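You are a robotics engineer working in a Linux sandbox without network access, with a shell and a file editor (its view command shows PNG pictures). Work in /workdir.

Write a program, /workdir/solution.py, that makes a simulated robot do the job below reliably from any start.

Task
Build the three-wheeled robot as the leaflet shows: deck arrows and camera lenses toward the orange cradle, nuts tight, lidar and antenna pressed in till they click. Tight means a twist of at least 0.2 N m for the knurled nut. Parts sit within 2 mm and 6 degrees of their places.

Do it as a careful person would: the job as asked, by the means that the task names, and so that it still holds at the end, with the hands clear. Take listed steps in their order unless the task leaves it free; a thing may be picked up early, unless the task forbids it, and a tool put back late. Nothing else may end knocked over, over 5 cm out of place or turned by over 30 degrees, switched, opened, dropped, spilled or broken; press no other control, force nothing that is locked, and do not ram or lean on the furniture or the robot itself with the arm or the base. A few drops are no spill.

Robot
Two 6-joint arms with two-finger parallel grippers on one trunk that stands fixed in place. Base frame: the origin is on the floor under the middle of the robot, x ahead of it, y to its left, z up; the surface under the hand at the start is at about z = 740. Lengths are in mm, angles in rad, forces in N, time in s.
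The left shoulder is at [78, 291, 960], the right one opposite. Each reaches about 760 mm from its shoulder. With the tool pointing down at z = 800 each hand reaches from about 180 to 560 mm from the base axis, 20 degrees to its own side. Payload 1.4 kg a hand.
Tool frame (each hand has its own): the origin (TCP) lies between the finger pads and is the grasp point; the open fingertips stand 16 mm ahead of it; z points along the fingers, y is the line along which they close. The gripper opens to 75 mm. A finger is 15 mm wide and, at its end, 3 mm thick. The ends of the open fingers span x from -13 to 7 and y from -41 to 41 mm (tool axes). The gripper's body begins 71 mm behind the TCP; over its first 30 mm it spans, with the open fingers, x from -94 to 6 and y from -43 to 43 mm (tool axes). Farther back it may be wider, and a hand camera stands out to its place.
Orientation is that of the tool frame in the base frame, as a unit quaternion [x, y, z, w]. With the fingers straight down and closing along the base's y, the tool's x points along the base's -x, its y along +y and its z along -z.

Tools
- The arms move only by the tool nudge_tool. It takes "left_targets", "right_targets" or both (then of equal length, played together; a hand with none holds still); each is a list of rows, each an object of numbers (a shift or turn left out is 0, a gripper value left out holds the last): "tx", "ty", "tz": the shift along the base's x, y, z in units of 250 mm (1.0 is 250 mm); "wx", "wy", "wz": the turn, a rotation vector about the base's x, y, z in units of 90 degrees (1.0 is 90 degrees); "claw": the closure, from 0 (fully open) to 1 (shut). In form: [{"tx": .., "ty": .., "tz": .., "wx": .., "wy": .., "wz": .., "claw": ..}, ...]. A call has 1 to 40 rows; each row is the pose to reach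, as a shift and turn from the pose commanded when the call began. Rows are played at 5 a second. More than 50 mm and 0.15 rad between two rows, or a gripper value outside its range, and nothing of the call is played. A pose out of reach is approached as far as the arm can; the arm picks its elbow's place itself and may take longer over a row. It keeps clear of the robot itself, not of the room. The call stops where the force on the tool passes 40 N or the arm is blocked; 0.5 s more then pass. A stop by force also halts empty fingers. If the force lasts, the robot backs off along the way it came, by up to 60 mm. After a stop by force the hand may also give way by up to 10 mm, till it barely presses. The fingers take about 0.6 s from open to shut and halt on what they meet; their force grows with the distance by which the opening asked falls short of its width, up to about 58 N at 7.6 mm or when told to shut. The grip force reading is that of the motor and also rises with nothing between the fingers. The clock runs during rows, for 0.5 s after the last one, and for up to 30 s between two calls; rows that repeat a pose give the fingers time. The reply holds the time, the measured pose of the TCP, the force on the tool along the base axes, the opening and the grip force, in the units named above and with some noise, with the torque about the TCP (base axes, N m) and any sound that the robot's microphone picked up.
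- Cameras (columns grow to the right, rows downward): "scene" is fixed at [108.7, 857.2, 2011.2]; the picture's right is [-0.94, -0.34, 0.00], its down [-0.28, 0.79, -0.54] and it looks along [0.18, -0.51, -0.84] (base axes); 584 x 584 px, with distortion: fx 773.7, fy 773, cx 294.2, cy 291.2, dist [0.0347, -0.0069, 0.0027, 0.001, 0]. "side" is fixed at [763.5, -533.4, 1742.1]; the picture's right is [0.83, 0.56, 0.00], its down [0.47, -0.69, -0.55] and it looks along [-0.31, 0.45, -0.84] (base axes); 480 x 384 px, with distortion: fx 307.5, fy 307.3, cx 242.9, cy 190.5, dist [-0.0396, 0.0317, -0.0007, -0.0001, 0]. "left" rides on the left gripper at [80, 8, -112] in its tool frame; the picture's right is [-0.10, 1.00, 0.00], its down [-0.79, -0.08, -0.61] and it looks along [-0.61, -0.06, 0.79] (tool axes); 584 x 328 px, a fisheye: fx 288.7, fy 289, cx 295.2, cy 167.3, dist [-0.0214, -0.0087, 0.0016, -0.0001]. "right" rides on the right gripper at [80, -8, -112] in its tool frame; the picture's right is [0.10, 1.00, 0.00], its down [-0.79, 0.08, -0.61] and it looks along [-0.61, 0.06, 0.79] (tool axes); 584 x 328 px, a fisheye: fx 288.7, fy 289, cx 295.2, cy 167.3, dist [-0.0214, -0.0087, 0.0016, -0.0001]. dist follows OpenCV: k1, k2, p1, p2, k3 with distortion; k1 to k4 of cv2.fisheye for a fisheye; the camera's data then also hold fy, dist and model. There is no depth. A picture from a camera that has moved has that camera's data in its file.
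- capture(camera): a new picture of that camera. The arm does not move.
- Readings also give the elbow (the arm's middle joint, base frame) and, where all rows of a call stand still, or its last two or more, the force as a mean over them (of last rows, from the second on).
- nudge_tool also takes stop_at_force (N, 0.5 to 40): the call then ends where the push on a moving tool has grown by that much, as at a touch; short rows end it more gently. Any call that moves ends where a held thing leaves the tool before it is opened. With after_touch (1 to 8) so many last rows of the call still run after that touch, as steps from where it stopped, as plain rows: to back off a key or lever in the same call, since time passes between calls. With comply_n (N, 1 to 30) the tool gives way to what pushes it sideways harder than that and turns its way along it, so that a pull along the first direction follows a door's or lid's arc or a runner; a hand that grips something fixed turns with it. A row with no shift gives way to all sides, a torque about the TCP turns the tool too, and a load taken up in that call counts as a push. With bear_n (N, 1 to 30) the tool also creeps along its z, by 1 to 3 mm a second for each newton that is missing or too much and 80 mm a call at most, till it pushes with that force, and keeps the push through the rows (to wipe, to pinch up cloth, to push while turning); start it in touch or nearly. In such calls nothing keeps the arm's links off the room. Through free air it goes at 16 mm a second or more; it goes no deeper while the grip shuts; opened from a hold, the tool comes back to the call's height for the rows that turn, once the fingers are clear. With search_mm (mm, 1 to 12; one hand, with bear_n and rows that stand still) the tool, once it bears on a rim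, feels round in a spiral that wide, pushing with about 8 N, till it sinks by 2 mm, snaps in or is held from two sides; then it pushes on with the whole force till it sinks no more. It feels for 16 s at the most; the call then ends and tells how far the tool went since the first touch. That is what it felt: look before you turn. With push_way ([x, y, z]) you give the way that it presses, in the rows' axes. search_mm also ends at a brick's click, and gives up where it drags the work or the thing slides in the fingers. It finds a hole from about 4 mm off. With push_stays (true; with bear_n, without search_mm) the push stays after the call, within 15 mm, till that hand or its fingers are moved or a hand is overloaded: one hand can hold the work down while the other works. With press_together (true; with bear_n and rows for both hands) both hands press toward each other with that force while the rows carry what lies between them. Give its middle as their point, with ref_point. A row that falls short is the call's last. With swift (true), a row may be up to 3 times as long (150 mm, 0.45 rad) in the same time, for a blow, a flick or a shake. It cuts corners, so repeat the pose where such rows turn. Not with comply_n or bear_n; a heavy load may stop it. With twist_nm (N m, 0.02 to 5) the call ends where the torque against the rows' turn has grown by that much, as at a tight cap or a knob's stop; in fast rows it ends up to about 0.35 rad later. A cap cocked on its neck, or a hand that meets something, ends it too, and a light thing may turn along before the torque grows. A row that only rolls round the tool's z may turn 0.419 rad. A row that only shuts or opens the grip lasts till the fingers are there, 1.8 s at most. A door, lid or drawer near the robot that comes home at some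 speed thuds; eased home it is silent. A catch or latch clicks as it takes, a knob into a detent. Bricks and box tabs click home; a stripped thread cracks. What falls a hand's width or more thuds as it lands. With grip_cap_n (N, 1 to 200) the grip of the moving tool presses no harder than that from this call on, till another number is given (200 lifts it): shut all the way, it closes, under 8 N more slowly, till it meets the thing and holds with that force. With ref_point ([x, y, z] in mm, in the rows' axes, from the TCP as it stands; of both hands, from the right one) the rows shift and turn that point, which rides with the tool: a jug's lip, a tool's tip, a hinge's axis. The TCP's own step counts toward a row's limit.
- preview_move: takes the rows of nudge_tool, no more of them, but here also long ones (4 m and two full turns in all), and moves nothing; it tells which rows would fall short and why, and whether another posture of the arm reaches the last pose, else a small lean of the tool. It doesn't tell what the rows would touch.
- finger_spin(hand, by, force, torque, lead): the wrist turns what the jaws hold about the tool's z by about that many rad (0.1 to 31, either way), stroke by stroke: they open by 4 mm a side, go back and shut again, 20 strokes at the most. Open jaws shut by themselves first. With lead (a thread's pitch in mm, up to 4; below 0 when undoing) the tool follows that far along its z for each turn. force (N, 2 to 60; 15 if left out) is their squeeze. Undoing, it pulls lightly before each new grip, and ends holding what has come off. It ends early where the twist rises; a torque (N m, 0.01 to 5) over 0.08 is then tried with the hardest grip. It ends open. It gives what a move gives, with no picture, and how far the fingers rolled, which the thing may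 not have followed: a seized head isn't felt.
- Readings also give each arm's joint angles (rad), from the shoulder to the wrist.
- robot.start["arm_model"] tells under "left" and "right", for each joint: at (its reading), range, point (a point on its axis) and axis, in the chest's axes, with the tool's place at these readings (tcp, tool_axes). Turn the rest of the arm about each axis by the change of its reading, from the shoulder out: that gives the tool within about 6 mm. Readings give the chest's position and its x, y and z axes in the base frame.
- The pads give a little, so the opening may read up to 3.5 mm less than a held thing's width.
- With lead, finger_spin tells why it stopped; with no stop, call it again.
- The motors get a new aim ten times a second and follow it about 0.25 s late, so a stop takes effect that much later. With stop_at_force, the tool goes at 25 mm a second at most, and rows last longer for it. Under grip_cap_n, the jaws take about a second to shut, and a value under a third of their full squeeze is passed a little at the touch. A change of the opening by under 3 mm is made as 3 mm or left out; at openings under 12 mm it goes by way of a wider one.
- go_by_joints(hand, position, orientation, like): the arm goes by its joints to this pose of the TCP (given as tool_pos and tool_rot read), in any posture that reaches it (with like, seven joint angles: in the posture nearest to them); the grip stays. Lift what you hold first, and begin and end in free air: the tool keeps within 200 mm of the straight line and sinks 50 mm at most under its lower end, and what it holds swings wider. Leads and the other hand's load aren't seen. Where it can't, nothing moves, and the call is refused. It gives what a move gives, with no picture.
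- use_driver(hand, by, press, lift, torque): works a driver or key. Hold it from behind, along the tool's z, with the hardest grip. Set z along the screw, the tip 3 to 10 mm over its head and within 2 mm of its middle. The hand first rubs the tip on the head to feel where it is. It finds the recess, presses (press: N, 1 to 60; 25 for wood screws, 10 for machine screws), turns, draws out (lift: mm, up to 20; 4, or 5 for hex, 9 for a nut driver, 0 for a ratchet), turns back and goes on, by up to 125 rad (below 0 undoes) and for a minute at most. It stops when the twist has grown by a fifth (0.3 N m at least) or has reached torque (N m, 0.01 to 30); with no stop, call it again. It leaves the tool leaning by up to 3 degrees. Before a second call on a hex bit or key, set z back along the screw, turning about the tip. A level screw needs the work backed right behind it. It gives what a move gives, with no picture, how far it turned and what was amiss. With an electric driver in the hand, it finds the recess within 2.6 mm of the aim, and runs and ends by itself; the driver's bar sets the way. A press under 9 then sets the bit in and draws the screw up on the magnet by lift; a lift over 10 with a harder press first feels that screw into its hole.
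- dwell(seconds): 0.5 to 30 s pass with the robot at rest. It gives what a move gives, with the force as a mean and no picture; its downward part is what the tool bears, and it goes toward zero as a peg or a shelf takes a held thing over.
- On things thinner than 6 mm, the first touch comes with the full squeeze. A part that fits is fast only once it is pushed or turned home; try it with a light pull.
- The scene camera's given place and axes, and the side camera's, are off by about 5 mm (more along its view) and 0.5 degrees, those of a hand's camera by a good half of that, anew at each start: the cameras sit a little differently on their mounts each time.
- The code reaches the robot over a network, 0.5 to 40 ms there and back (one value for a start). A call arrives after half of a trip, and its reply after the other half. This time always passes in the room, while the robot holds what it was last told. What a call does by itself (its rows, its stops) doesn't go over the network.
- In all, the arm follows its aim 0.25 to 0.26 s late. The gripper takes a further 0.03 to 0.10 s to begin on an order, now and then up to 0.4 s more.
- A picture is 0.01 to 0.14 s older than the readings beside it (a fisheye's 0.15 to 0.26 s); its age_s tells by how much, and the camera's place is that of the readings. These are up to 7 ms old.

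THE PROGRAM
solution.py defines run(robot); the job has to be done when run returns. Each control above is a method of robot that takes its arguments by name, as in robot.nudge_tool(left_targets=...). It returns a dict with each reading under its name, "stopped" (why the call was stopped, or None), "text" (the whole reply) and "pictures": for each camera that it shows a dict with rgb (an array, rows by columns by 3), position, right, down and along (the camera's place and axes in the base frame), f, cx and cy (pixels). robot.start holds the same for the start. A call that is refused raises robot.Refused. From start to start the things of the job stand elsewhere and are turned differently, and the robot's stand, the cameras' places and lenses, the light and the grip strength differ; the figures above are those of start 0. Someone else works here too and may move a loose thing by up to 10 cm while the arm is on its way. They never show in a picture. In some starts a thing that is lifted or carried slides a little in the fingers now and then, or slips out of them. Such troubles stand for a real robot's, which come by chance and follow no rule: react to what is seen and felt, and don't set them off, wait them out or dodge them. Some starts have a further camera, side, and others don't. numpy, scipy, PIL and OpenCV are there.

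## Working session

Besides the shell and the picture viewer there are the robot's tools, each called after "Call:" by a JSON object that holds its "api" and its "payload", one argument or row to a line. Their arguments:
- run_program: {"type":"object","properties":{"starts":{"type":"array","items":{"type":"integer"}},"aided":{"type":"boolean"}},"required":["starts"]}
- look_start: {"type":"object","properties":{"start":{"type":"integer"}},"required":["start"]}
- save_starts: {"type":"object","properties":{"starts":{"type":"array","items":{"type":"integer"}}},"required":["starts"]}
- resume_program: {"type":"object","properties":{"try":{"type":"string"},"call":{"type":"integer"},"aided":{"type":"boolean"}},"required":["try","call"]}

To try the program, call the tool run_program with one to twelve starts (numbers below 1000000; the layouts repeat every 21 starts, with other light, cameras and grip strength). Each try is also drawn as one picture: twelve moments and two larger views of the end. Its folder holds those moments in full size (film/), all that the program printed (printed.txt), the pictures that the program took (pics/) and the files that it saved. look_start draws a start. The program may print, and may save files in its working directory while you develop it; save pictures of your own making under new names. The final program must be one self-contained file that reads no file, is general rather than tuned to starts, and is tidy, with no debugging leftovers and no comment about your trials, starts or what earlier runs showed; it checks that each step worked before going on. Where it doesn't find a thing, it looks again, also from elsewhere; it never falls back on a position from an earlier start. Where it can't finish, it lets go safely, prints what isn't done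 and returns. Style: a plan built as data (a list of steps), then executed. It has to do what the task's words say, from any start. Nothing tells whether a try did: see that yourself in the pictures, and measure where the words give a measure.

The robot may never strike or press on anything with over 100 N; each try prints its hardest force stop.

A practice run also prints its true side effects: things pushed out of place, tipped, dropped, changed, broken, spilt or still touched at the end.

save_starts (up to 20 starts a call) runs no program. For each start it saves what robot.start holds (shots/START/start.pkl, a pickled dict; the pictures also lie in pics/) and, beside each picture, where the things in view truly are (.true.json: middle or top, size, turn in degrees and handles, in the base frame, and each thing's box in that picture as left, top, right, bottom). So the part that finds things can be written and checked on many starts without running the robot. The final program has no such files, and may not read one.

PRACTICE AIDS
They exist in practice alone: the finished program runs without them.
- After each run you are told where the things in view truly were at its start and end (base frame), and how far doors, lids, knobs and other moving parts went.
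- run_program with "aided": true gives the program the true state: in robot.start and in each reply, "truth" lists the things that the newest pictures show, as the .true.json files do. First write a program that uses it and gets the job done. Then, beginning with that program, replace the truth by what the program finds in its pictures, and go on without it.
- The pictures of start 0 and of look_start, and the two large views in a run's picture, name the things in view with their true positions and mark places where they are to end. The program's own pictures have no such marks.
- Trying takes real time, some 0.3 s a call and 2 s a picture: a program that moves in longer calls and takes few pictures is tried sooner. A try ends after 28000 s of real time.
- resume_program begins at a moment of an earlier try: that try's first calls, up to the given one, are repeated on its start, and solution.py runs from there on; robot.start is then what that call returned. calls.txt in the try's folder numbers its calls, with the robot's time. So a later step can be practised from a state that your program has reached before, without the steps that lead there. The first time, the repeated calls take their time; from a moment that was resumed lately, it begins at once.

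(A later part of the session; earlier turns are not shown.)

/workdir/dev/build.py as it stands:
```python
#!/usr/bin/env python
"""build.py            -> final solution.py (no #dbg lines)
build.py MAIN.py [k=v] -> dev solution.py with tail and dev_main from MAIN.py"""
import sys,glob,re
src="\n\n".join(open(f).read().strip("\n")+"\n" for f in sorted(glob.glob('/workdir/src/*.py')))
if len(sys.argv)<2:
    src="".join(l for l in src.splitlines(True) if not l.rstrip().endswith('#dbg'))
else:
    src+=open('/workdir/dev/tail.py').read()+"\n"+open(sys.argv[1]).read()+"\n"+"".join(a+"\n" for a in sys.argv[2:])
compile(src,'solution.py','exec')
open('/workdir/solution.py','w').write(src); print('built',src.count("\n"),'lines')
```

View /workdir/runs/047_start322/film.png

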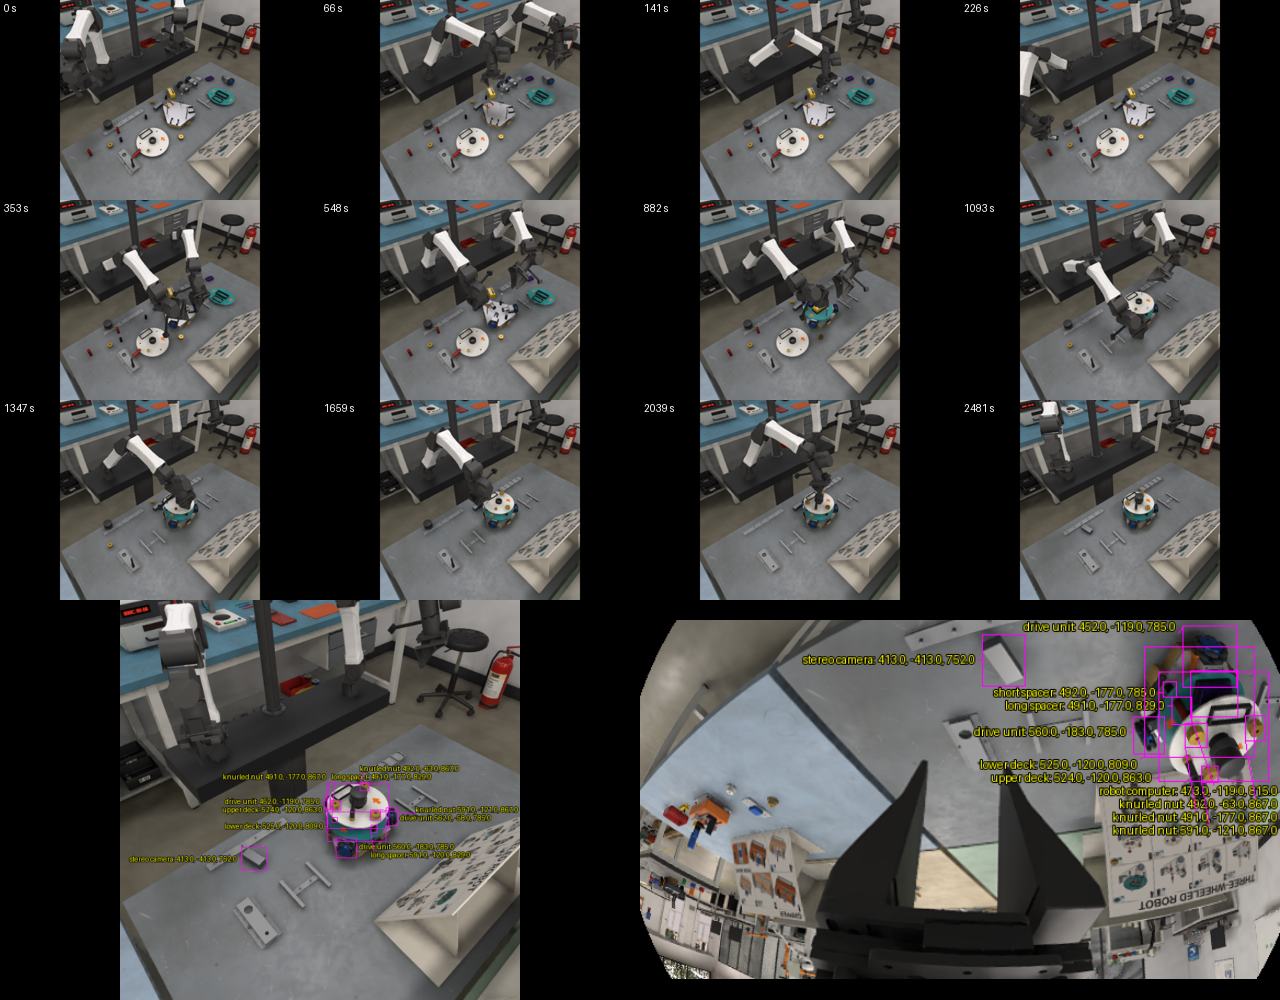

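View /workdir/runs/047_start325/film.png

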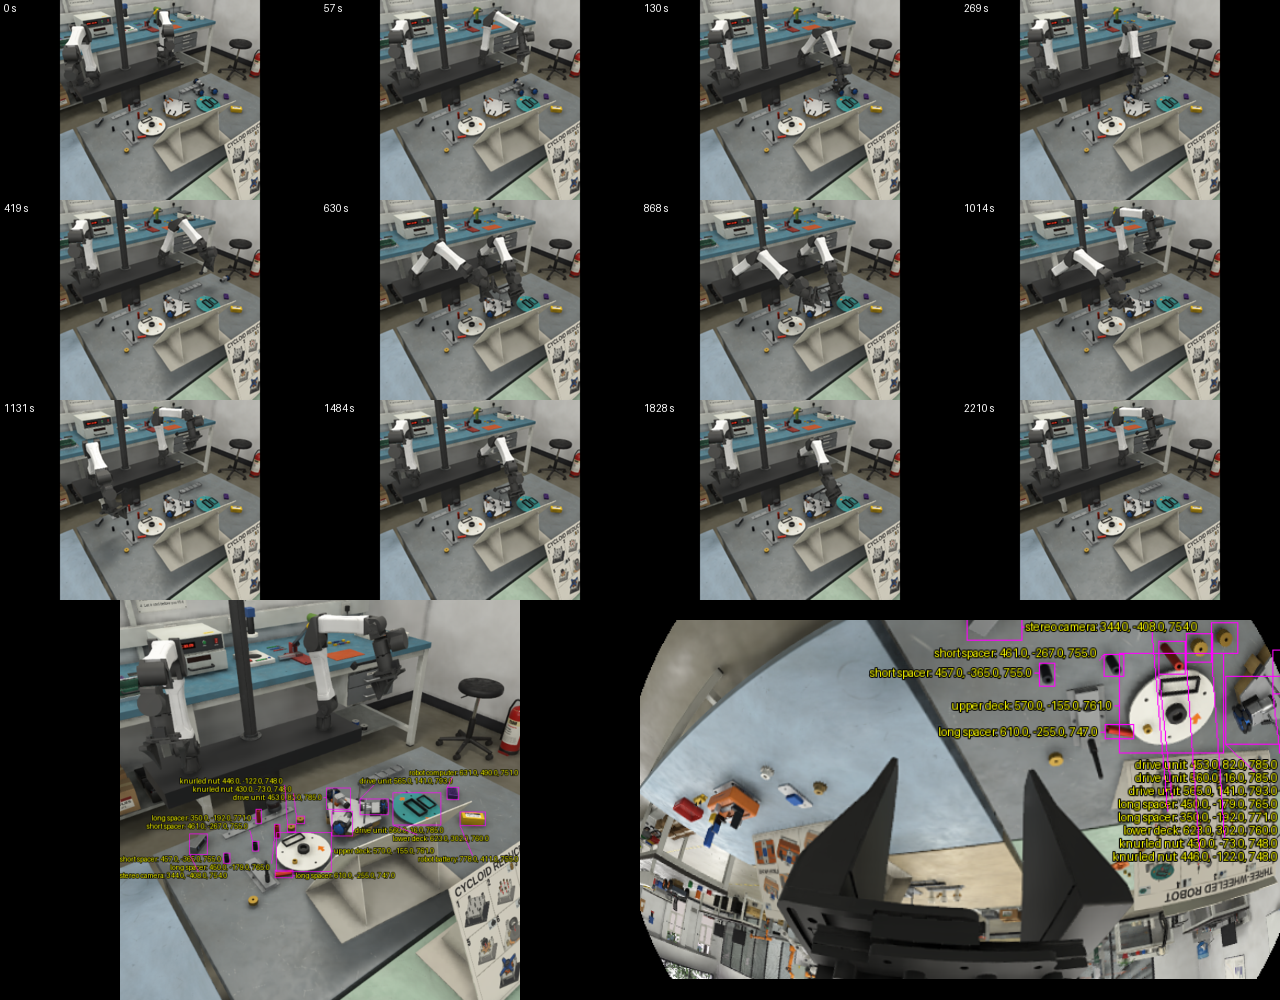

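```bash
cd /workdir && sed -n 1,8p runs/047_start325/calls.txt; cat dev/m_full.py dev/tail.py; cat dev/dv.py; cat n
```

```text
1 3.8 s nudge_tool
2 4.8 s dwell
3 4.8 s capture
4 7.6 s nudge_tool
5 8.6 s dwell
6 8.6 s capture
7 18.2 s nudge_tool
8 19.2 s dwell
def dev_main(robot): _final_run(robot)


# ======================================================================== dev tail
import pickle, time, traceback, io, base64, zlib, os
np.set_printoptions(precision=2, suppress=True, linewidth=220)
_T0 = time.time(); _NOTES = []; _TAPE = None
def _fmt(a):
    if isinstance(a, (float, np.floating)): return f"{a:.2f}"
    if isinstance(a, (list, tuple)): return "(" + " ".join(_fmt(b) for b in a) + ")"
    return str(a)
def note(*a):
    _NOTES.append(f"[{len(_TAPE.log) - 1 + _TAPE.base if _TAPE else 0} {time.time() - _T0:.0f}s] " + " ".join(_fmt(b) for b in a))
    if ECHO: print(_NOTES[-1])
ECHO = False; TIME_CAP = 5400; MAX_MISHAPS = 4
class Tape:
    def __init__(s, robot):
        s._r = robot; s.start = robot.start; s.Refused = robot.Refused; s.base = 0
        s.log = [("start", {}, s.slim(robot.start), 0)]; s.spent = 0
    def slim(s, r):
        r = dict(r)
        if "pictures" in r:
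            r["pictures"] = {c: {**p, "rgb": cv2.imencode(".png", np.asarray(p["rgb"]))[1].tobytes()} for c, p in r["pictures"].items()}
        return r
    def __getattr__(s, name):
        def call(**kw):
            t = time.time()
            if t - _T0 > TIME_CAP: raise SystemExit("time cap")
            try: r = getattr(s._r, name)(**kw)
            except s.Refused as e:
                s.log.append((name, kw, {"refused": str(e)}, time.time() - t)); note("REFUSED", name, e); raise
            s.log.append((name, kw, s.slim(r), time.time() - t)); s.spent += time.time() - t
            return r
        return call
class _P(pickle.Pickler):
    def persistent_id(s, o):
        if isinstance(o, type) and globals().get(o.__name__) is o and o.__module__ == Trouble.__module__: return ("g", o.__name__)
        if isinstance(o, Shape):
            for k, v in SHAPES.items():
                if v is o: return ("s", k)
        if isinstance(o, Tape) or _TAPE and o is _TAPE.Refused: return ("r", 0)
class _U(pickle.Unpickler):
    def persistent_load(s, i): return globals()[i[1]] if i[0] == "g" else SHAPES[i[1]] if i[0] == "s" else _TAPE
def freeze(o):
    f = io.BytesIO(); _P(f).dump(o); return zlib.compress(f.getvalue(), 1)
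def thaw(b):
    o = _U(io.BytesIO(zlib.decompress(b))).load()
    if isinstance(o, Eyes):
        for h in HANDS:
            if "BUILD_ERRORS" in globals() and (h, "length") not in o.sight.belief.values: o.sight.belief.put((h, "length"), np.zeros(6), BUILD_ERRORS["length"])
        o.rig.troubles = (Trouble, ValueError, LookupError) + ((_TAPE.Refused,) if _TAPE else ())
    return o
def checkpoint(o, name=""):
    if SAVE:
        n = len(_TAPE.log) - 1 + _TAPE.base
        open(f"state_{n}.bin", "wb").write(freeze(o)); note("checkpoint", name)
SAVE = True
_final_run = globals().get("run")
def run(robot):
    global _TAPE
    _TAPE = Tape(robot)
    try: dev_main(_TAPE)
    except BaseException:
        note(traceback.format_exc()); print(traceback.format_exc()[-300:])
    finally:
        pickle.dump(_TAPE.log, open("tape.pkl", "wb")); open("notes.txt", "w").write("\n".join(_NOTES) + "\n")
        print(f"calls {len(_TAPE.log) - 1} pics {sum(e[0] == 'capture' for e in _TAPE.log)} real {time.time() - _T0:.0f}s in calls {_TAPE.spent:.0f}s")
import os; os.environ["OPENBLAS_NUM_THREADS"]="1"
import sys,pickle,glob,json,time,os
sys.path.insert(0,'/workdir/dev')
for f in sorted(glob.glob('/workdir/src/*.py'))+['/workdir/dev/tail.py']: exec(compile(open(f).read(),f,'exec'))
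from base import runlog,pics,load,things,save
ECHO=True; SAVE=False
Builder=globals().get('Builder',Hands)
def rundir(run):
    a=str(run).split('_'); return glob.glob(f'/workdir/runs/{int(a[0]):03d}_'+('start'+a[1] if len(a)>1 else '*'))[0]
def tape(run):
    L=pickle.load(open(rundir(run)+'/tape.pkl','rb'))
    for e in L:
        for p in e[2].get('pictures',{}).values(): p['rgb']=cv2.imdecode(np.frombuffer(p['rgb'],np.uint8),1)
    return L
def state(run,n): return thaw(open(f'{rundir(run)}/state_{n}.bin','rb').read())
class Replay:
    """feeds the recorded replies in order, whatever is asked"""
    class Refused(Exception): pass
    class End(BaseException): pass
    def __init__(s,L,i=0,stop=None): s.L=L; s.i=i; s.start=L[i][2]; s.stop=stop or len(L)-1
    def __getattr__(s,name):
        def call(**kw):
            if s.i>=s.stop: raise Replay.End()
            s.i+=1; e=s.L[s.i]
            assert e[0]==name and set(e[1])>={k for k in kw if 'targets' in k} and e[1].get('camera')==kw.get('camera'),(s.i,e[0],list(e[1]),name,list(kw))
            return e[2]
        return call
def rd(S,r):
    for h in HANDS:
        q=np.array(r[h+'_joint angles']); s=SIDE[h]; q=np.array([s*q[0],q[1],q[3],q[4],s*(q[5]-np.pi/2),s*q[6]])
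        S.read(h,q,r[h+'_gripper_width'])
def draw(S,pic,bodies,sc=2,label=''):
    im=cv2.resize((255*(pic.rgb/255.)**.75).astype(np.uint8),None,fx=sc,fy=sc,interpolation=cv2.INTER_CUBIC)
    for b in bodies:
        e=S.edges(pic,b,1500)
        if e is None: continue
        for p,t in zip(e.pixels,e.trust):
            x,y=np.round((p+.5)*sc-.5).astype(int); im[y:y+1+(sc>2),x:x+1+(sc>2)]=(0,255,0) if t>.9 else (255,0,255)
    cv2.putText(im,str(label),(4,14),0,.5,(255,255,0),1); return im
def sheet(ims,cols,path='/workdir/tmp/a.png'):
    H=max(i.shape[0] for i in ims);W=max(i.shape[1] for i in ims); m=np.zeros(((len(ims)+cols-1)//cols*H,cols*W,3),np.uint8)
    for k,i in enumerate(ims): m[k//cols*H:k//cols*H+i.shape[0],k%cols*W:k%cols*W+i.shape[1]]=i
    save(path,m)
def truthpose(t):
    n=t['name']; c=np.array(t['centre']); Y=turn('z',radians(t['yaw'])); P=pose(at=c)@Y
    if n=='drive unit': return 'drive',P@turn('y',-radians(min(t['tilt'],11.5)))@shift(6)
    if 'spacer' in n: return n.split()[0],P@turn('x',radians(t['tilt']))
    if 'deck' in n: return n.split()[0],P@turn('z',-np.pi/2)@shift(z=-t['size'][2]/2)
    k={'robot battery':'battery','robot computer':'computer','stereo camera':'stereo','knurled nut':'nut'}[n]
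    return k,P@turn('z',-np.pi/2)@shift(z=-t['size'][2]/2)
CENTRES={0:(425,-20),4:(475,-70),6:(475,30)}
def centre(lay):
    if lay%21 in CENTRES: return CENTRES[lay%21]
    c=[t['centre'] for t in things(lay%21) if t['name']=='upper deck'][0]; return c[0]-45,c[1]+235

def views(run):
    """yields (index, camera, picture data, last readings) and every reading in between via cb"""
    L=tape(run); return L
class Feed:
    """walks a tape: readings go into the rig, pictures are returned"""
    class Refused(Exception): pass
    def __init__(s,run,rig=None,i=0):
        s.L=tape(run); s.i=i; s.start=s.L[0][2]; s.rig=rig or Rig(s); s.S=s.rig.sight
    def next(s):
        while s.i+1<len(s.L):
            s.i+=1; n,kw,r,_=s.L[s.i]
            if n=='capture': return s.S.take(kw['camera'],r['pictures'][kw['camera']])
            if 'refused' not in r: s.rig.take_in(r)
def last_state(run):
    return state(run,max(int(f.split('_')[-1][:-4]) for f in glob.glob(rundir(run)+'/state_*.bin')))
def start_of(run): return int(rundir(run).split('start')[-1])
#!/bin/bash
# n [run] [grep -v pattern]: short notes of a run
d=$(ls -d /workdir/runs/${1:-}* | tail -1); echo $d; grep -v " fit \|candidate\|found ${2:+\\|$2}" $d/notes.txt | sed 's/  */ /g' | cut -c1-${W:-200}
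```

```bash
cd /workdir && ls -l --time-style=+%H:%M runs/047_*/printed.txt | awk '{print $6,$7}'; cp solution.py tmp/solution_047.py; free -m; nproc; python dev/build.py dev/m_full.py TIME_CAP=5400 MAX_MISHAPS=6
```

```text
11:11 runs/047_start316/printed.txt
10:54 runs/047_start317/printed.txt
10:53 runs/047_start319/printed.txt
10:54 runs/047_start320/printed.txt
11:02 runs/047_start322/printed.txt
11:09 runs/047_start324/printed.txt
10:33 runs/047_start325/printed.txt
10:49 runs/047_start326/printed.txt
10:59 runs/047_start328/printed.txt
10:57 runs/047_start334/printed.txt
               total        used        free      shared  buff/cache   available
Mem:            3984         294        3759          13         108        3690
Swap:              0           0           0
2
built 2906 lines
```

Call:
{"api": "run_program", "payload": {
  "starts": [322,325,316,320,334,330,333,343,346,339]
}}

```text
start 322: the program ran to its end; ended at 2089 s after 1208 calls; force stops 0; side effects: none; picture: runs/048_start322/film.png
truly, at the start (base frame, mm): drive unit middle [535.0, 377.0, 761.0], turned -18.0 degrees; drive unit middle [391.0, 155.0, 771.0], turned 180.0 degrees; drive unit middle [391.0, 70.0, 771.0], turned 180.0 degrees; short spacer middle [372.0, -78.0, 755.0], turned 85.0 degrees; short spacer middle [450.0, -476.0, 755.0], turned -131.0 degrees; short spacer middle [416.0, -280.0, 755.0], turned -19.0 degrees; long spacer middle [394.0, -459.0, 765.0], turned 111.0 degrees; long spacer middle [417.0, -634.0, 765.0], turned -85.0 degrees; long spacer middle [570.0, -458.0, 756.0], turned 171.0 degrees; lower deck middle [603.0, 211.0, 756.0], turned 7.0 degrees; upper deck middle [570.0, -355.0, 761.0], turned -90.0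 degrees; robot battery middle [363.0, -21.0, 755.0], turned -25.0 degrees; robot computer middle [435.0, 303.0, 751.0], turned 78.0 degrees; stereo camera middle [397.0, -168.0, 754.0], turned 96.0 degrees; knurled nut middle [340.0, -169.0, 748.0], turned 167.0 degrees; knurled nut middle [439.0, -535.0, 748.0], turned -120.0 degrees
truly, at the end (base frame, mm): drive unit middle [561.0, -58.0, 785.0], turned 60.0 degrees; drive unit middle [561.0, -183.0, 785.0], turned -60.0 degrees; drive unit middle [452.0, -119.0, 785.0], turned 178.0 degrees; short spacer middle [491.0, -177.0, 785.0], turned -95.0 degrees; short spacer middle [492.0, -62.0, 785.0], turned -145.0 degrees; long spacer middle [492.0, -63.0, 829.0], turned 145.0 degrees; long spacer middle [491.0, -177.0, 829.0], turned -66.0 degrees; long spacer middle [590.0, -121.0, 829.0], turned 156.0 degrees; lower deck middle [525.0, -120.0, 809.0], turned -91.0 degrees; upper deck middle [524.0, -120.0, 863.0], turned -90.0 degrees; robot computer middle [473.0, -119.0, 815.0], turned 89.0 degrees; stereo camera middle [466.0, -119.0, 872.0], turned -91.0 degrees; knurled nut middle [492.0, -62.0, 867.0], turned 91.0 degrees; knurled nut middle [491.0, -177.0, 867.0], turned 65.0 degrees; knurled nut middle [591.0, -120.0, 867.0], turned 170.0 degrees; round lidar middle [524.0, -120.0, 886.0], turned 1.0 degrees
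The robot is built.
calls 1208 pics 240 real 4083s in calls 3798s

start 325: the program ran to its end; ended at 2280 s after 1296 calls; force stops 0; side effects: none; picture: runs/048_start325/film.png
truly, at the start (base frame, mm): drive unit middle [391.0, 440.0, 771.0], turned 180.0 degrees; drive unit middle [517.0, 462.0, 761.0], turned -23.0 degrees; drive unit middle [465.0, 352.0, 761.0], turned -2.0 degrees; short spacer middle [368.0, 99.0, 755.0], turned -31.0 degrees; short spacer middle [461.0, -267.0, 755.0], turned -93.0 degrees; short spacer middle [457.0, -365.0, 755.0], turned 46.0 degrees; long spacer middle [450.0, -179.0, 765.0], turned 168.0 degrees; long spacer middle [610.0, -255.0, 747.0], turned -25.0 degrees; long spacer middle [350.0, -192.0, 771.0], turned -154.0 degrees; lower deck middle [623.0, 302.0, 760.0], turned -179.0 degrees; upper deck middle [570.0, -155.0, 761.0], turned -90.0 degrees; robot battery middle [778.0, 411.0, 755.0], turned 47.0 degrees; robot computer middle [631.0, 490.0, 751.0], turned -46.0 degrees; stereo camera middle [344.0, -408.0, 754.0], turned 128.0 degrees; knurled nut middle [430.0, -73.0, 748.0], turned -48.0 degrees; knurled nut middle [446.0, -122.0, 748.0], turned -88.0 degrees
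truly, at the end (base frame, mm): drive unit middle [452.0, 78.0, 785.0], turned -179.0 degrees; drive unit middle [563.0, 17.0, 785.0], turned -59.0 degrees; drive unit middle [560.0, 142.0, 785.0], turned 61.0 degrees; short spacer middle [591.0, 81.0, 785.0], turned -113.0 degrees; short spacer middle [491.0, 136.0, 785.0], turned -133.0 degrees; short spacer middle [493.0, 21.0, 785.0], turned -153.0 degrees; long spacer middle [591.0, 80.0, 829.0], turned -157.0 degrees; long spacer middle [493.0, 22.0, 829.0], turned -100.0 degrees; long spacer middle [491.0, 136.0, 829.0], turned -87.0 degrees; lower deck middle [525.0, 80.0, 809.0], turned -89.0 degrees; upper deck middle [525.0, 80.0, 863.0], turned -89.0 degrees; robot battery middle [533.0, 80.0, 820.0], turned -90.0 degrees; robot computer middle [474.0, 79.0, 815.0], turned -89.0 degrees; stereo camera middle [467.0, 79.0, 872.0], turned -89.0 degrees; knurled nut middle [591.0, 81.0, 867.0], turned -73.0 degrees; knurled nut middle [491.0, 136.0, 867.0], turned -46.0 degrees
The robot is built.
calls 1296 pics 253 real 4496s in calls 4179s

start 316: the program ran to its end; ended at 2074 s after 1252 calls; force stops 0; side effects: none; picture: runs/048_start316/film.png
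truly, at the start (base frame, mm): drive unit middle [398.0, 478.0, 761.0], turned -109.0 degrees; drive unit middle [331.0, 258.0, 761.0], turned 105.0 degrees; drive unit middle [354.0, 69.0, 761.0], turned 111.0 degrees; short spacer middle [379.0, -290.0, 755.0], turned 103.0 degrees; short spacer middle [449.0, -526.0, 755.0], turned 94.0 degrees; short spacer middle [448.0, -144.0, 755.0], turned 166.0 degrees; long spacer middle [384.0, -61.0, 765.0], turned 72.0 degrees; long spacer middle [445.0, -477.0, 765.0], turned -46.0 degrees; long spacer middle [380.0, -208.0, 765.0], turned 178.0 degrees; lower deck middle [624.0, 243.0, 760.0], turned 180.0 degrees; upper deck middle [570.0, -205.0, 761.0], turned -90.0 degrees; robot battery middle [594.0, 485.0, 755.0], turned -121.0 degrees; robot computer middle [724.0, 411.0, 751.0], turned -70.0 degrees; stereo camera middle [424.0, -402.0, 754.0], turned 61.0 degrees; knurled nut middle [338.0, -82.0, 748.0], turned -121.0 degrees; knurled nut middle [430.0, -307.0, 748.0], turned 172.0 degrees
truly, at the end (base frame, mm): drive unit middle [564.0, 91.0, 785.0], turned 58.0 degrees; drive unit middle [559.0, -34.0, 785.0], turned -61.0 degrees; drive unit middle [453.0, 31.0, 785.0], turned 178.0 degrees; short spacer middle [494.0, 88.0, 785.0], turned 177.0 degrees; short spacer middle [491.0, -27.0, 785.0], turned 97.0 degrees; short spacer middle [591.0, 27.0, 785.0], turned 123.0 degrees; long spacer middle [591.0, 27.0, 829.0], turned 80.0 degrees; long spacer middle [490.0, -27.0, 829.0], turned 9.0 degrees; long spacer middle [494.0, 88.0, 829.0], turned 172.0 degrees; lower deck middle [526.0, 29.0, 809.0], turned -91.0 degrees; upper deck middle [526.0, 29.0, 863.0], turned -92.0 degrees; robot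 battery middle [534.0, 29.0, 821.0], turned 89.0 degrees; robot computer middle [474.0, 31.0, 815.0], turned -91.0 degrees; stereo camera middle [468.0, 31.0, 872.0], turned -92.0 degrees; knurled nut middle [591.0, 28.0, 867.0], turned -146.0 degrees; knurled nut middle [494.0, 88.0, 867.0], turned -172.0 degrees
The robot is built.
calls 1252 pics 231 real 4451s in calls 4176s

start 320: the program ran to its end; ended at 1908 s after 1121 calls; force stops 0; side effects: none; picture: runs/048_start320/film.png
truly, at the start (base frame, mm): drive unit middle [527.0, 472.0, 761.0], turned -142.0 degrees; drive unit middle [344.0, 281.0, 770.0], turned 129.0 degrees; drive unit middle [391.0, 170.0, 771.0], turned 180.0 degrees; short spacer middle [389.0, 9.0, 755.0], turned 129.0 degrees; short spacer middle [394.0, -283.0, 755.0], turned 93.0 degrees; short spacer middle [363.0, -477.0, 755.0], turned 63.0 degrees; long spacer middle [387.0, -67.0, 765.0], turned 84.0 degrees; long spacer middle [596.0, -504.0, 765.0], turned 17.0 degrees; long spacer middle [352.0, -23.0, 765.0], turned 178.0 degrees; lower deck middle [601.0, 221.0, 760.0], turned -95.0 degrees; upper deck middle [570.0, -255.0, 761.0], turned -90.0 degrees; robot battery middle [728.0, 375.0, 755.0], turned -74.0 degrees; robot computer middle [383.0, 438.0, 751.0], turned -15.0 degrees; stereo camera middle [452.0, -455.0, 754.0], turned 68.0 degrees; knurled nut middle [753.0, -381.0, 748.0], turned 69.0 degrees; knurled nut middle [419.0, -525.0, 748.0], turned 23.0 degrees
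truly, at the end (base frame, mm): drive unit middle [560.0, 42.0, 785.0], turned 59.0 degrees; drive unit middle [560.0, -83.0, 785.0], turned -60.0 degrees; drive unit middle [452.0, -20.0, 785.0], turned 180.0 degrees; short spacer middle [591.0, -20.0, 785.0], turned -157.0 degrees; short spacer middle [492.0, 36.0, 785.0], turned -172.0 degrees; short spacer middle [491.0, -78.0, 785.0], turned 81.0 degrees; long spacer middle [590.0, -20.0, 829.0], turned 81.0 degrees; long spacer middle [491.0, -78.0, 829.0], turned 52.0 degrees; long spacer middle [491.0, 37.0, 829.0], turned 178.0 degrees; lower deck middle [525.0, -21.0, 809.0], turned -90.0 degrees; upper deck middle [524.0, -21.0, 863.0], turned -90.0 degrees; robot battery middle [533.0, -20.0, 820.0], turned -90.0 degrees; robot computer middle [473.0, -21.0, 815.0], turned -89.0 degrees; stereo camera middle [466.0, -20.0, 872.0], turned -90.0 degrees; knurled nut middle [590.0, -20.0, 867.0], turned 81.0 degrees; knurled nut middle [491.0, 37.0, 867.0], turned 121.0 degrees
The robot is built.
calls 1121 pics 230 real 3945s in calls 3659s

start 334: the program ran to its end; ended at 1778 s after 1024 calls; force stops 0; side effects: none; picture: runs/048_start334/film.png
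truly, at the start (base frame, mm): drive unit middle [296.0, 493.0, 761.0], turned 148.0 degrees; drive unit middle [291.0, 355.0, 771.0], turned 180.0 degrees; drive unit middle [291.0, 270.0, 771.0], turned 180.0 degrees; short spacer middle [253.0, 183.0, 755.0], turned 179.0 degrees; short spacer middle [319.0, -73.0, 755.0], turned -5.0 degrees; short spacer middle [354.0, -324.0, 755.0], turned -56.0 degrees; long spacer middle [301.0, -121.0, 765.0], turned -54.0 degrees; long spacer middle [612.0, -155.0, 765.0], turned -109.0 degrees; long spacer middle [327.0, -179.0, 765.0], turned 153.0 degrees; lower deck middle [454.0, 326.0, 760.0], turned 7.0 degrees; upper deck middle [470.0, -155.0, 761.0], turned -90.0 degrees; robot battery middle [425.0, 553.0, 755.0], turned 90.0 degrees; robot computer middle [646.0, 465.0, 751.0], turned 34.0 degrees; stereo camera middle [584.0, -412.0, 754.0], turned -51.0 degrees; knurled nut middle [350.0, -249.0, 748.0], turned -177.0 degrees; knurled nut middle [295.0, -12.0, 748.0], turned -66.0 degrees
truly, at the end (base frame, mm): drive unit middle [462.0, 142.0, 785.0], turned 59.0 degrees; drive unit middle [461.0, 16.0, 785.0], turned -60.0 degrees; drive unit middle [352.0, 81.0, 785.0], turned 180.0 degrees; short spacer middle [392.0, 137.0, 785.0], turned -114.0 degrees; short spacer middle [392.0, 22.0, 785.0], turned -115.0 degrees; long spacer middle [392.0, 137.0, 829.0], turned 148.0 degrees; long spacer middle [491.0, 79.0, 829.0], turned -113.0 degrees; long spacer middle [391.0, 22.0, 829.0], turned -143.0 degrees; lower deck middle [425.0, 79.0, 809.0], turned -90.0 degrees; upper deck middle [425.0, 80.0, 863.0], turned -90.0 degrees; robot battery middle [433.0, 79.0, 820.0], turned -91.0 degrees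; robot computer middle [373.0, 79.0, 815.0], turned -90.0 degrees; stereo camera middle [367.0, 80.0, 872.0], turned -90.0 degrees; knurled nut middle [393.0, 137.0, 867.0], turned -105.0 degrees; knurled nut middle [491.0, 79.0, 867.0], turned -90.0 degrees; knurled nut middle [391.0, 23.0, 867.0], turned -91.0 degrees
The robot is built.
calls 1024 pics 210 real 3575s in calls 3276s

start 330: the program ran to its end; ended at 2055 s after 1148 calls; force stops 0; side effects: none; picture: runs/048_start330/film.png
truly, at the start (base frame, mm): drive unit middle [391.0, 440.0, 771.0], turned 180.0 degrees; drive unit middle [402.0, 582.0, 761.0], turned -62.0 degrees; drive unit middle [447.0, 259.0, 761.0], turned -41.0 degrees; short spacer middle [415.0, -57.0, 755.0], turned 46.0 degrees; short spacer middle [457.0, -217.0, 755.0], turned 90.0 degrees; short spacer middle [376.0, 149.0, 755.0], turned -73.0 degrees; long spacer middle [426.0, -284.0, 765.0], turned 54.0 degrees; long spacer middle [472.0, -273.0, 765.0], turned 14.0 degrees; long spacer middle [439.0, -324.0, 765.0], turned -81.0 degrees; lower deck middle [612.0, 318.0, 760.0], turned -6.0 degrees; upper deck middle [570.0, -155.0, 761.0], turned -90.0 degrees; robot battery middle [601.0, 539.0, 755.0], turned 73.0 degrees; robot computer middle [472.0, 388.0, 751.0], turned 94.0 degrees; stereo camera middle [370.0, -416.0, 754.0], turned -31.0 degrees; knurled nut middle [383.0, -168.0, 748.0], turned 152.0 degrees; knurled nut middle [454.0, -134.0, 748.0], turned -174.0 degrees
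truly, at the end (base frame, mm): drive unit middle [452.0, 81.0, 785.0], turned 180.0 degrees; drive unit middle [562.0, 142.0, 785.0], turned 60.0 degrees; drive unit middle [560.0, 17.0, 785.0], turned -61.0 degrees; short spacer middle [491.0, 23.0, 785.0], turned 98.0 degrees; short spacer middle [492.0, 138.0, 785.0], turned 132.0 degrees; long spacer middle [492.0, 138.0, 829.0], turned 135.0 degrees; long spacer middle [590.0, 79.0, 829.0], turned 126.0 degrees; long spacer middle [491.0, 23.0, 829.0], turned -128.0 degrees; lower deck middle [525.0, 80.0, 809.0], turned -91.0 degrees; upper deck middle [525.0, 80.0, 863.0], turned -90.0 degrees; robot battery middle [532.0, 80.0, 820.0], turned -91.0 degrees; robot computer middle [473.0, 81.0, 815.0], turned 90.0 degrees; stereo camera middle [467.0, 81.0, 872.0], turned -90.0 degrees; knurled nut middle [492.0, 137.0, 867.0], turned -164.0 degrees; knurled nut middle [591.0, 79.0, 867.0], turned 156.0 degrees; knurled nut middle [491.0, 23.0, 867.0], turned 14.0 degrees
The robot is built.
calls 1148 pics 230 real 4160s in calls 3848s

start 333: the program ran to its end; ended at 2087 s after 1194 calls; force stops 0; side effects: none; picture: runs/048_start333/film.png
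truly, at the start (base frame, mm): drive unit middle [322.0, 367.0, 761.0], turned -174.0 degrees; drive unit middle [341.0, 205.0, 771.0], turned 180.0 degrees; drive unit middle [341.0, 120.0, 771.0], turned 180.0 degrees; short spacer middle [349.0, -386.0, 755.0], turned -167.0 degrees; short spacer middle [294.0, -372.0, 761.0], turned 171.0 degrees; short spacer middle [667.0, -293.0, 755.0], turned -10.0 degrees; long spacer middle [626.0, -445.0, 765.0], turned 91.0 degrees; long spacer middle [392.0, -430.0, 765.0], turned -174.0 degrees; long spacer middle [275.0, -281.0, 765.0], turned -59.0 degrees; lower deck middle [512.0, 232.0, 759.0], turned 169.0 degrees; upper deck middle [520.0, -305.0, 761.0], turned -90.0 degrees; robot battery middle [670.0, 218.0, 755.0], turned 1.0 degrees; robot computer middle [786.0, 257.0, 751.0], turned 149.0 degrees; stereo camera middle [385.0, -285.0, 754.0], turned 110.0 degrees; knurled nut middle [353.0, -523.0, 748.0], turned -143.0 degrees; knurled nut middle [695.0, -334.0, 748.0], turned 7.0 degrees
truly, at the end (base frame, mm): drive unit middle [514.0, -9.0, 785.0], turned 58.0 degrees; drive unit middle [509.0, -134.0, 785.0], turned -62.0 degrees; drive unit middle [403.0, -68.0, 785.0], turned 178.0 degrees; short spacer middle [444.0, -12.0, 785.0], turned 85.0 degrees; short spacer middle [440.0, -127.0, 785.0], turned 23.0 degrees; short spacer middle [541.0, -73.0, 785.0], turned 84.0 degrees; long spacer middle [440.0, -126.0, 829.0], turned -128.0 degrees; long spacer middle [444.0, -12.0, 829.0], turned 144.0 degrees; long spacer middle [541.0, -73.0, 829.0], turned 31.0 degrees; lower deck middle [475.0, -71.0, 809.0], turned -92.0 degrees; upper deck middle [475.0, -71.0, 863.0], turned -92.0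 degrees; robot battery middle [484.0, -71.0, 820.0], turned -92.0 degrees; robot computer middle [423.0, -69.0, 815.0], turned 88.0 degrees; stereo camera middle [417.0, -69.0, 872.0], turned -92.0 degrees; knurled nut middle [440.0, -126.0, 867.0], turned -148.0 degrees; knurled nut middle [444.0, -12.0, 867.0], turned 50.0 degrees
The robot is built.
calls 1194 pics 237 real 4184s in calls 3892s

start 343: the program ran to its end; ended at 1995 s after 1148 calls; force stops 0; side effects: none; picture: runs/048_start343/film.png
truly, at the start (base frame, mm): drive unit middle [535.0, 377.0, 761.0], turned -18.0 degrees; drive unit middle [391.0, 155.0, 771.0], turned 180.0 degrees; drive unit middle [391.0, 70.0, 771.0], turned 180.0 degrees; short spacer middle [372.0, -78.0, 755.0], turned 85.0 degrees; short spacer middle [450.0, -476.0, 755.0], turned -131.0 degrees; short spacer middle [415.0, -280.0, 755.0], turned -19.0 degrees; long spacer middle [394.0, -459.0, 765.0], turned 111.0 degrees; long spacer middle [417.0, -634.0, 765.0], turned -85.0 degrees; long spacer middle [570.0, -458.0, 756.0], turned 171.0 degrees; lower deck middle [603.0, 211.0, 756.0], turned 7.0 degrees; upper deck middle [570.0, -355.0, 761.0], turned -90.0 degrees; robot battery middle [363.0, -21.0, 755.0], turned -25.0 degrees; robot computer middle [435.0, 303.0, 751.0], turned 78.0 degrees; stereo camera middle [397.0, -168.0, 754.0], turned 96.0 degrees; knurled nut middle [340.0, -169.0, 748.0], turned 167.0 degrees; knurled nut middle [439.0, -535.0, 748.0], turned -120.0 degrees
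truly, at the end (base frame, mm): drive unit middle [560.0, -58.0, 785.0], turned 60.0 degrees; drive unit middle [560.0, -183.0, 785.0], turned -60.0 degrees; drive unit middle [452.0, -120.0, 785.0], turned -180.0 degrees; short spacer middle [590.0, -120.0, 785.0], turned 152.0 degrees; short spacer middle [491.0, -177.0, 785.0], turned -94.0 degrees; short spacer middle [491.0, -62.0, 785.0], turned -160.0 degrees; long spacer middle [491.0, -63.0, 829.0], turned 157.0 degrees; long spacer middle [490.0, -177.0, 829.0], turned -37.0 degrees; long spacer middle [590.0, -120.0, 829.0], turned 130.0 degrees; lower deck middle [524.0, -120.0, 809.0], turned -90.0 degrees; upper deck middle [523.0, -120.0, 863.0], turned -90.0 degrees; robot battery middle [532.0, -120.0, 819.0], turned 89.0 degrees; robot computer middle [472.0, -120.0, 815.0], turned 89.0 degrees; stereo camera middle [465.0, -120.0, 872.0], turned -91.0 degrees; knurled nut middle [491.0, -63.0, 867.0], turned 62.0 degrees; knurled nut middle [491.0, -177.0, 867.0], turned -55.0 degrees
The robot is built.
calls 1148 pics 225 real 4089s in calls 3804s

start 346: the program ran to its end; ended at 2349 s after 1375 calls; force stops 0; side effects: none; picture: runs/048_start346/film.png
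truly, at the start (base frame, mm): drive unit middle [391.0, 440.0, 771.0], turned 180.0 degrees; drive unit middle [517.0, 462.0, 761.0], turned -23.0 degrees; drive unit middle [465.0, 352.0, 761.0], turned -2.0 degrees; short spacer middle [368.0, 99.0, 755.0], turned -31.0 degrees; short spacer middle [461.0, -267.0, 755.0], turned -93.0 degrees; short spacer middle [457.0, -364.0, 755.0], turned 46.0 degrees; long spacer middle [450.0, -179.0, 765.0], turned 168.0 degrees; long spacer middle [610.0, -255.0, 747.0], turned -25.0 degrees; long spacer middle [350.0, -192.0, 771.0], turned -154.0 degrees; lower deck middle [623.0, 302.0, 760.0], turned -179.0 degrees; upper deck middle [570.0, -155.0, 761.0], turned -90.0 degrees; robot battery middle [778.0, 411.0, 755.0], turned 47.0 degrees; robot computer middle [631.0, 490.0, 751.0], turned -46.0 degrees; stereo camera middle [344.0, -408.0, 754.0], turned 128.0 degrees; knurled nut middle [430.0, -73.0, 748.0], turned -48.0 degrees; knurled nut middle [446.0, -122.0, 748.0], turned -88.0 degrees
truly, at the end (base frame, mm): drive unit middle [452.0, 81.0, 785.0], turned 179.0 degrees; drive unit middle [560.0, 17.0, 785.0], turned -60.0 degrees; drive unit middle [562.0, 142.0, 785.0], turned 60.0 degrees; short spacer middle [591.0, 80.0, 785.0], turned -1.0 degrees; short spacer middle [493.0, 137.0, 785.0], turned -126.0 degrees; short spacer middle [491.0, 23.0, 785.0], turned -169.0 degrees; long spacer middle [491.0, 23.0, 829.0], turned -97.0 degrees; long spacer middle [492.0, 138.0, 829.0], turned -96.0 degrees; lower deck middle [525.0, 80.0, 809.0], turned -90.0 degrees; upper deck middle [524.0, 80.0, 863.0], turned -91.0 degrees; robot battery middle [533.0, 80.0, 821.0], turned -90.0 degrees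; robot computer middle [473.0, 80.0, 815.0], turned -91.0 degrees; stereo camera middle [466.0, 81.0, 872.0], turned -91.0 degrees; knurled nut middle [590.0, 79.0, 867.0], turned -130.0 degrees; knurled nut middle [492.0, 138.0, 867.0], turned -134.0 degrees; knurled nut middle [491.0, 23.0, 867.0], turned 104.0 degrees
Trying again: the fingers do not get down beside the battery.
Trying again: the battery does not sit right.
Trying again: the long spacer does not sit right.
The robot is built.
calls 1375 pics 268 real 4701s in calls 4373s

start 339: the program ran to its end; ended at 1960 s after 1149 calls; force stops 0; side effects: none; picture: runs/048_start339/film.png
truly, at the start (base frame, mm): drive unit middle [463.0, 478.0, 761.0], turned 163.0 degrees; drive unit middle [341.0, 305.0, 771.0], turned 180.0 degrees; drive unit middle [277.0, 153.0, 761.0], turned -53.0 degrees; short spacer middle [378.0, -232.0, 755.0], turned 71.0 degrees; short spacer middle [350.0, -159.0, 755.0], turned 37.0 degrees; short spacer middle [339.0, -102.0, 755.0], turned -124.0 degrees; long spacer middle [565.0, -441.0, 765.0], turned -34.0 degrees; long spacer middle [499.0, -463.0, 765.0], turned -135.0 degrees; long spacer middle [418.0, -504.0, 765.0], turned -131.0 degrees; lower deck middle [511.0, 281.0, 760.0], turned -2.0 degrees; upper deck middle [520.0, -205.0, 761.0], turned -90.0 degrees; robot battery middle [688.0, 510.0, 755.0], turned 146.0 degrees; robot computer middle [706.0, 245.0, 751.0], turned 48.0 degrees; stereo camera middle [313.0, -468.0, 754.0], turned 141.0 degrees; knurled nut middle [400.0, -125.0, 748.0], turned -81.0 degrees; knurled nut middle [620.0, -329.0, 748.0], turned 67.0 degrees
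truly, at the end (base frame, mm): drive unit middle [513.0, 92.0, 785.0], turned 59.0 degrees; drive unit middle [511.0, -33.0, 785.0], turned -60.0 degrees; drive unit middle [403.0, 32.0, 785.0], turned 179.0 degrees; short spacer middle [442.0, -27.0, 785.0], turned -112.0 degrees; short spacer middle [444.0, 89.0, 785.0], turned -82.0 degrees; short spacer middle [542.0, 29.0, 785.0], turned -143.0 degrees; long spacer middle [541.0, 29.0, 829.0], turned -36.0 degrees; long spacer middle [443.0, 88.0, 829.0], turned -23.0 degrees; long spacer middle [441.0, -26.0, 829.0], turned -173.0 degrees; lower deck middle [475.0, 31.0, 809.0], turned -91.0 degrees; upper deck middle [475.0, 30.0, 863.0], turned -91.0 degrees; robot battery middle [483.0, 31.0, 819.0], turned 89.0 degrees; robot computer middle [424.0, 31.0, 815.0], turned 89.0 degrees; stereo camera middle [417.0, 31.0, 872.0], turned -91.0 degrees; knurled nut middle [541.0, 29.0, 867.0], turned -121.0 degrees; knurled nut middle [444.0, 88.0, 867.0], turned 110.0 degrees
Trying again: the antenna does not sit right.
The robot is built.
calls 1149 pics 219 real 3991s in calls 3733s
```

```bash
cd /workdir; for s in 316 346; do W=150 ./n 048_start$s "  see\|  rub\|checkpoint\|doubt\|TEXT" | sed -n '/STEP 8/,/STEP 9/p'; done
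```

```text
[423 949s] === STEP 8 battery
[423 949s] plan battery direct 3.21 best 3.21 pick 0.48 seat 2.82
[423 949s] move left 35.30 True [541.56 32.75 804.67] [ 12.23 62.22 72.97 2.28 -35.83 -32.17] [-21.2 60.17 57.84 37.34 47.64 57.58]
[432 960s] pick miss [ 2.71 0.52 0.65 -0.13 0.39 0.26] above 21.61 opening 51.30
[435 963s] gripped 35.50 35.30 53.00
[443 986s] hover [-4.59 -0.44 14.52 0.88 2.2 -0.24]
[447 993s] approach [-1.43 -0.04 3.76 1.51 2.6 0.01] lean [ 1.45 2.93 -0. ]
[457 1038s] down [ 0.97 0.85 -8.55 -0.35 -0.75 -0.09] 3.45 to 0.00 stride 11.42 lag [ 0.33 -1.33 -0.05 -1.11 1.56 0.57]
[464 1071s] down [ 0.22 -1.09 -9.3 -0.2 -0.15 -0.07] 2.70 to 0.00 stride 6.88 lag [-0.89 2.66 -1.12 0.59 -1.23 -0.71]
[468 1092s] down [ 0.19 -0.1 -11.08 -0.08 -0.29 -0.06] 0.92 to 0.00 stride 7.31 lag [-0.87 3.34 1.26 -0.15 -1.83 -0.9 ]
[471 1100s] centre [ 0.37 -0.27 -0.99 -0.24 0.24 0.26]
[477 1117s] verify 0.61 [-0.06 0.48 -0.65 0.46 0.36 -0.51] 0.61 [-0.17 0.48 -0.7 0.5 0.56 -0.57]
[477 1117s] === STEP 9 long
[446 1026s] === STEP 8 battery
[446 1026s] haul left bite 5.00 width 56.00 lean 60.00 [ 8.65 85.42 30.97 3.75 2.39 1.25]
[455 1036s] pick miss [ 4.78 -0.25 0.7 -0.19 0.74 0.14] above 17.94 opening 72.00
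[458 1039s] TROUBLE the fingers do not get down beside the battery 
[461 1044s] haul left bite 5.00 width 56.00 lean 60.00 [ 8.64 85.14 31.52 3.49 2.39 1.23]
[472 1056s] pick miss [ 7.95 0.65 1.45 -0.19 1.12 0.18] above 18.03 opening 72.00
[477 1060s] pinched 35.50 56.00
[481 1066s] relocate (battery) ([701.68 425.22 739.96])
[487 1075s] plan battery direct 6.04 best 6.04 pick 1.94 seat 1.98
[487 1075s] move left 35.30 True [535.35 85.86 804.33] [ 9.87 77.31 38.26 18.91 2.83 3.61] [-13.78 55.93 61.09 49.57 43.43 70.42]
[498 1085s] pick miss [11.29 0.1 3.62 0.13 1.69 0.24] above 19.22 opening 51.30
[503 1089s] gripped 35.50 35.30 50.00
[511 1110s] hover [-7.05 -1.3 9.16 1.16 3.17 -0.08]
[515 1119s] approach [1.47 1.25 8.12 1.04 1.88 0.14] lean [ 1.42 2.95 -0. ]
[529 1172s] missed [ 0.42 -0.53 -3.05 1. 3.93 0.29]
[530 1186s] down [ 4.07 -0.11 -0.04 -1.47 -0.69 0.24] 11.96 to 0.00 stride 12.95 lag [ 0.03 -1.3 1.12 -1.7 0.88 1.29]
[532 1195s] down [ 2.97 -0.46 -1.9 -1. -0.42 0.15] 10.10 to 0.00 stride 8 lag [-0.59 2.29 -0.88 0.88 -2.32 1.19]
[536 1212s] down [ 1.81 1.37 -2.26 -1.35 0.03 0.46] 9.74 to 0.00 stride 8 lag [-0.94 2.9 1.48 -0.42 -4.11 1.36]
[539 1226s] down [ 2.67 1.47 -3.49 -1.1 0.13 0.76] 8.51 to 0.00 stride 8 lag [-0.85 3.54 2. 0.19 -5.13 2.01]
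[543 1238s] down [ 2.01 1.88 -3.45 -0.37 0.35 1.11] 8.55 to 0.00 stride 8 lag [-0.68 4.56 2.35 0.35 -5.63 2.7 ]
[552 1269s] centre [-2.49 -0.68 -7.57 0.53 -1.07 -1.79]
[558 1287s] centred [-3.54 -0.9 -6.64 0.6 -0.53 -1.5 ]
[560 1303s] press 5 [535.43 93.29 843.17] F (2.90 -0.20 8.10) (0.46 0.40 -0.26) lag [-0.1 2.95 1.24 1.23 -3.16 0.14] 0
[561 1307s] press 11 [536.05 94.42 841.13] F (5.80 0.30 12.70) (0.42 0.41 -0.29) lag [-0.02 5.1 2.33 2.49 -6.23 1.15] 0
[564 1315s] pressed [-3.07 -2.64 -4.38 -1.98 -0.92 -2.39]
[565 1324s] press 11 [534.95 94.52 840.57] F (-0.50 0.50 12.00) (0.10 0.17 -0.21) lag [-0.02 5.09 2.34 2.07 -6.48 0.17] 0
[566 1328s] press 17 [534.82 95.38 839.37] F (1.30 0.30 20.20) (0.18 0.20 -0.23) lag [ -0.1 7.28 3.25 3.18 -10.19 0.4 ] 0
[567 1332s] press 23 [532.56 96.26 836.67] F (-0.30 1.10 24.50) (0.05 0.12 -0.33) lag [ -0.11 9.37 4.08 3.92 -13.85 0.57] 0
[570 1340s] pressed [-2.95 -3.03 -0.86 -2.81 -1.51 -2.57]
[575 1356s] verify 0.00 [ 0. 0. 0. -0. 0. 0.] 0.65 [-1.43 0.92 -6.52 10.8 0.11 0.44]
[578 1362s] verify 0.00 [ 0. 0. 0. -0. 0. 0.] 0.66 [ 1.81 2.24 -7.16 10.59 0.04 -0.54]
[581 1368s] verify 0.00 [ 0. 0. 0. -0. 0. 0.] 0.64 [ 0.16 3.23 -6.2 11. 0.06 -0.05]
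[581 1368s] TROUBLE the battery does not sit right 
[582 1371s] plan battery direct 5.11 best 5.11 pick 2.51 seat 2.53
[582 1371s] move left 35.30 True [536.15 84.54 804.54] [-11.89 56.63 66.89 35.81 61.46 67.14] [-14.76 58.36 60.1 44.6 50.42 68.5 ]
[591 1382s] pick miss [-0.15 -1.14 0.42 0.4 0.09 -0.79] above 22.34 opening 46.30
[593 1386s] gripped 35.50 35.30 50.00
[601 1402s] hover [-4.99 -1.55 10.31 1.16 2.78 0.09]
[605 1410s] approach [-6.21 -1.96 3.12 1.8 3.66 0.1 ] lean [ 1.49 2.91 -0. ]
[611 1435s] down [ 1.39 0.68 -6.79 -0.52 -0.54 0.11] 5.21 to 0.00 stride 9.13 lag [ 0.24 -1.4 0.15 -1.48 1.73 1.12]
[618 1471s] down [ 1.59 -1.81 -8.13 -0.69 -0.47 -0.17] 3.87 to 0.00 stride 7.65 lag [-0.93 2.68 -1.38 -0.71 -1.75 1.08]
[622 1495s] down [-0.37 0.07 -9.84 -0.57 -0.03 -0.28] 2.16 to 0.00 stride 7.22 lag [-0.65 3.11 1.34 -1.08 -2.72 -1.44]
[625 1503s] centre [ 0.02 0.22 -2.75 0.27 0.27 0.16]
[627 1522s] press 5 [534.89 65.81 833.58] F (1.30 0.40 8.40) (0.20 -0.13 -0.07) lag [-0.11 2.99 1.27 1.58 -2.53 -0.11] 0
[628 1526s] press 11 [534.44 67.1 830.7 ] F (-0.90 -0.70 12.70) (0.18 -0.07 -0.02) lag [-0.14 5.02 2.43 3.12 -4.86 -0.19] 0
[631 1536s] pressed [ 0.29 -0.39 -0.93 0.07 -0.09 -0.05]
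[636 1546s] verify 0.69 [ 0.12 0.01 -1.28 1.13 -0.19 -0.36] 0.69 [ 0.08 -0.14 -1.38 1.16 -0.16 -0.39]
[636 1547s] === STEP 9 long
```

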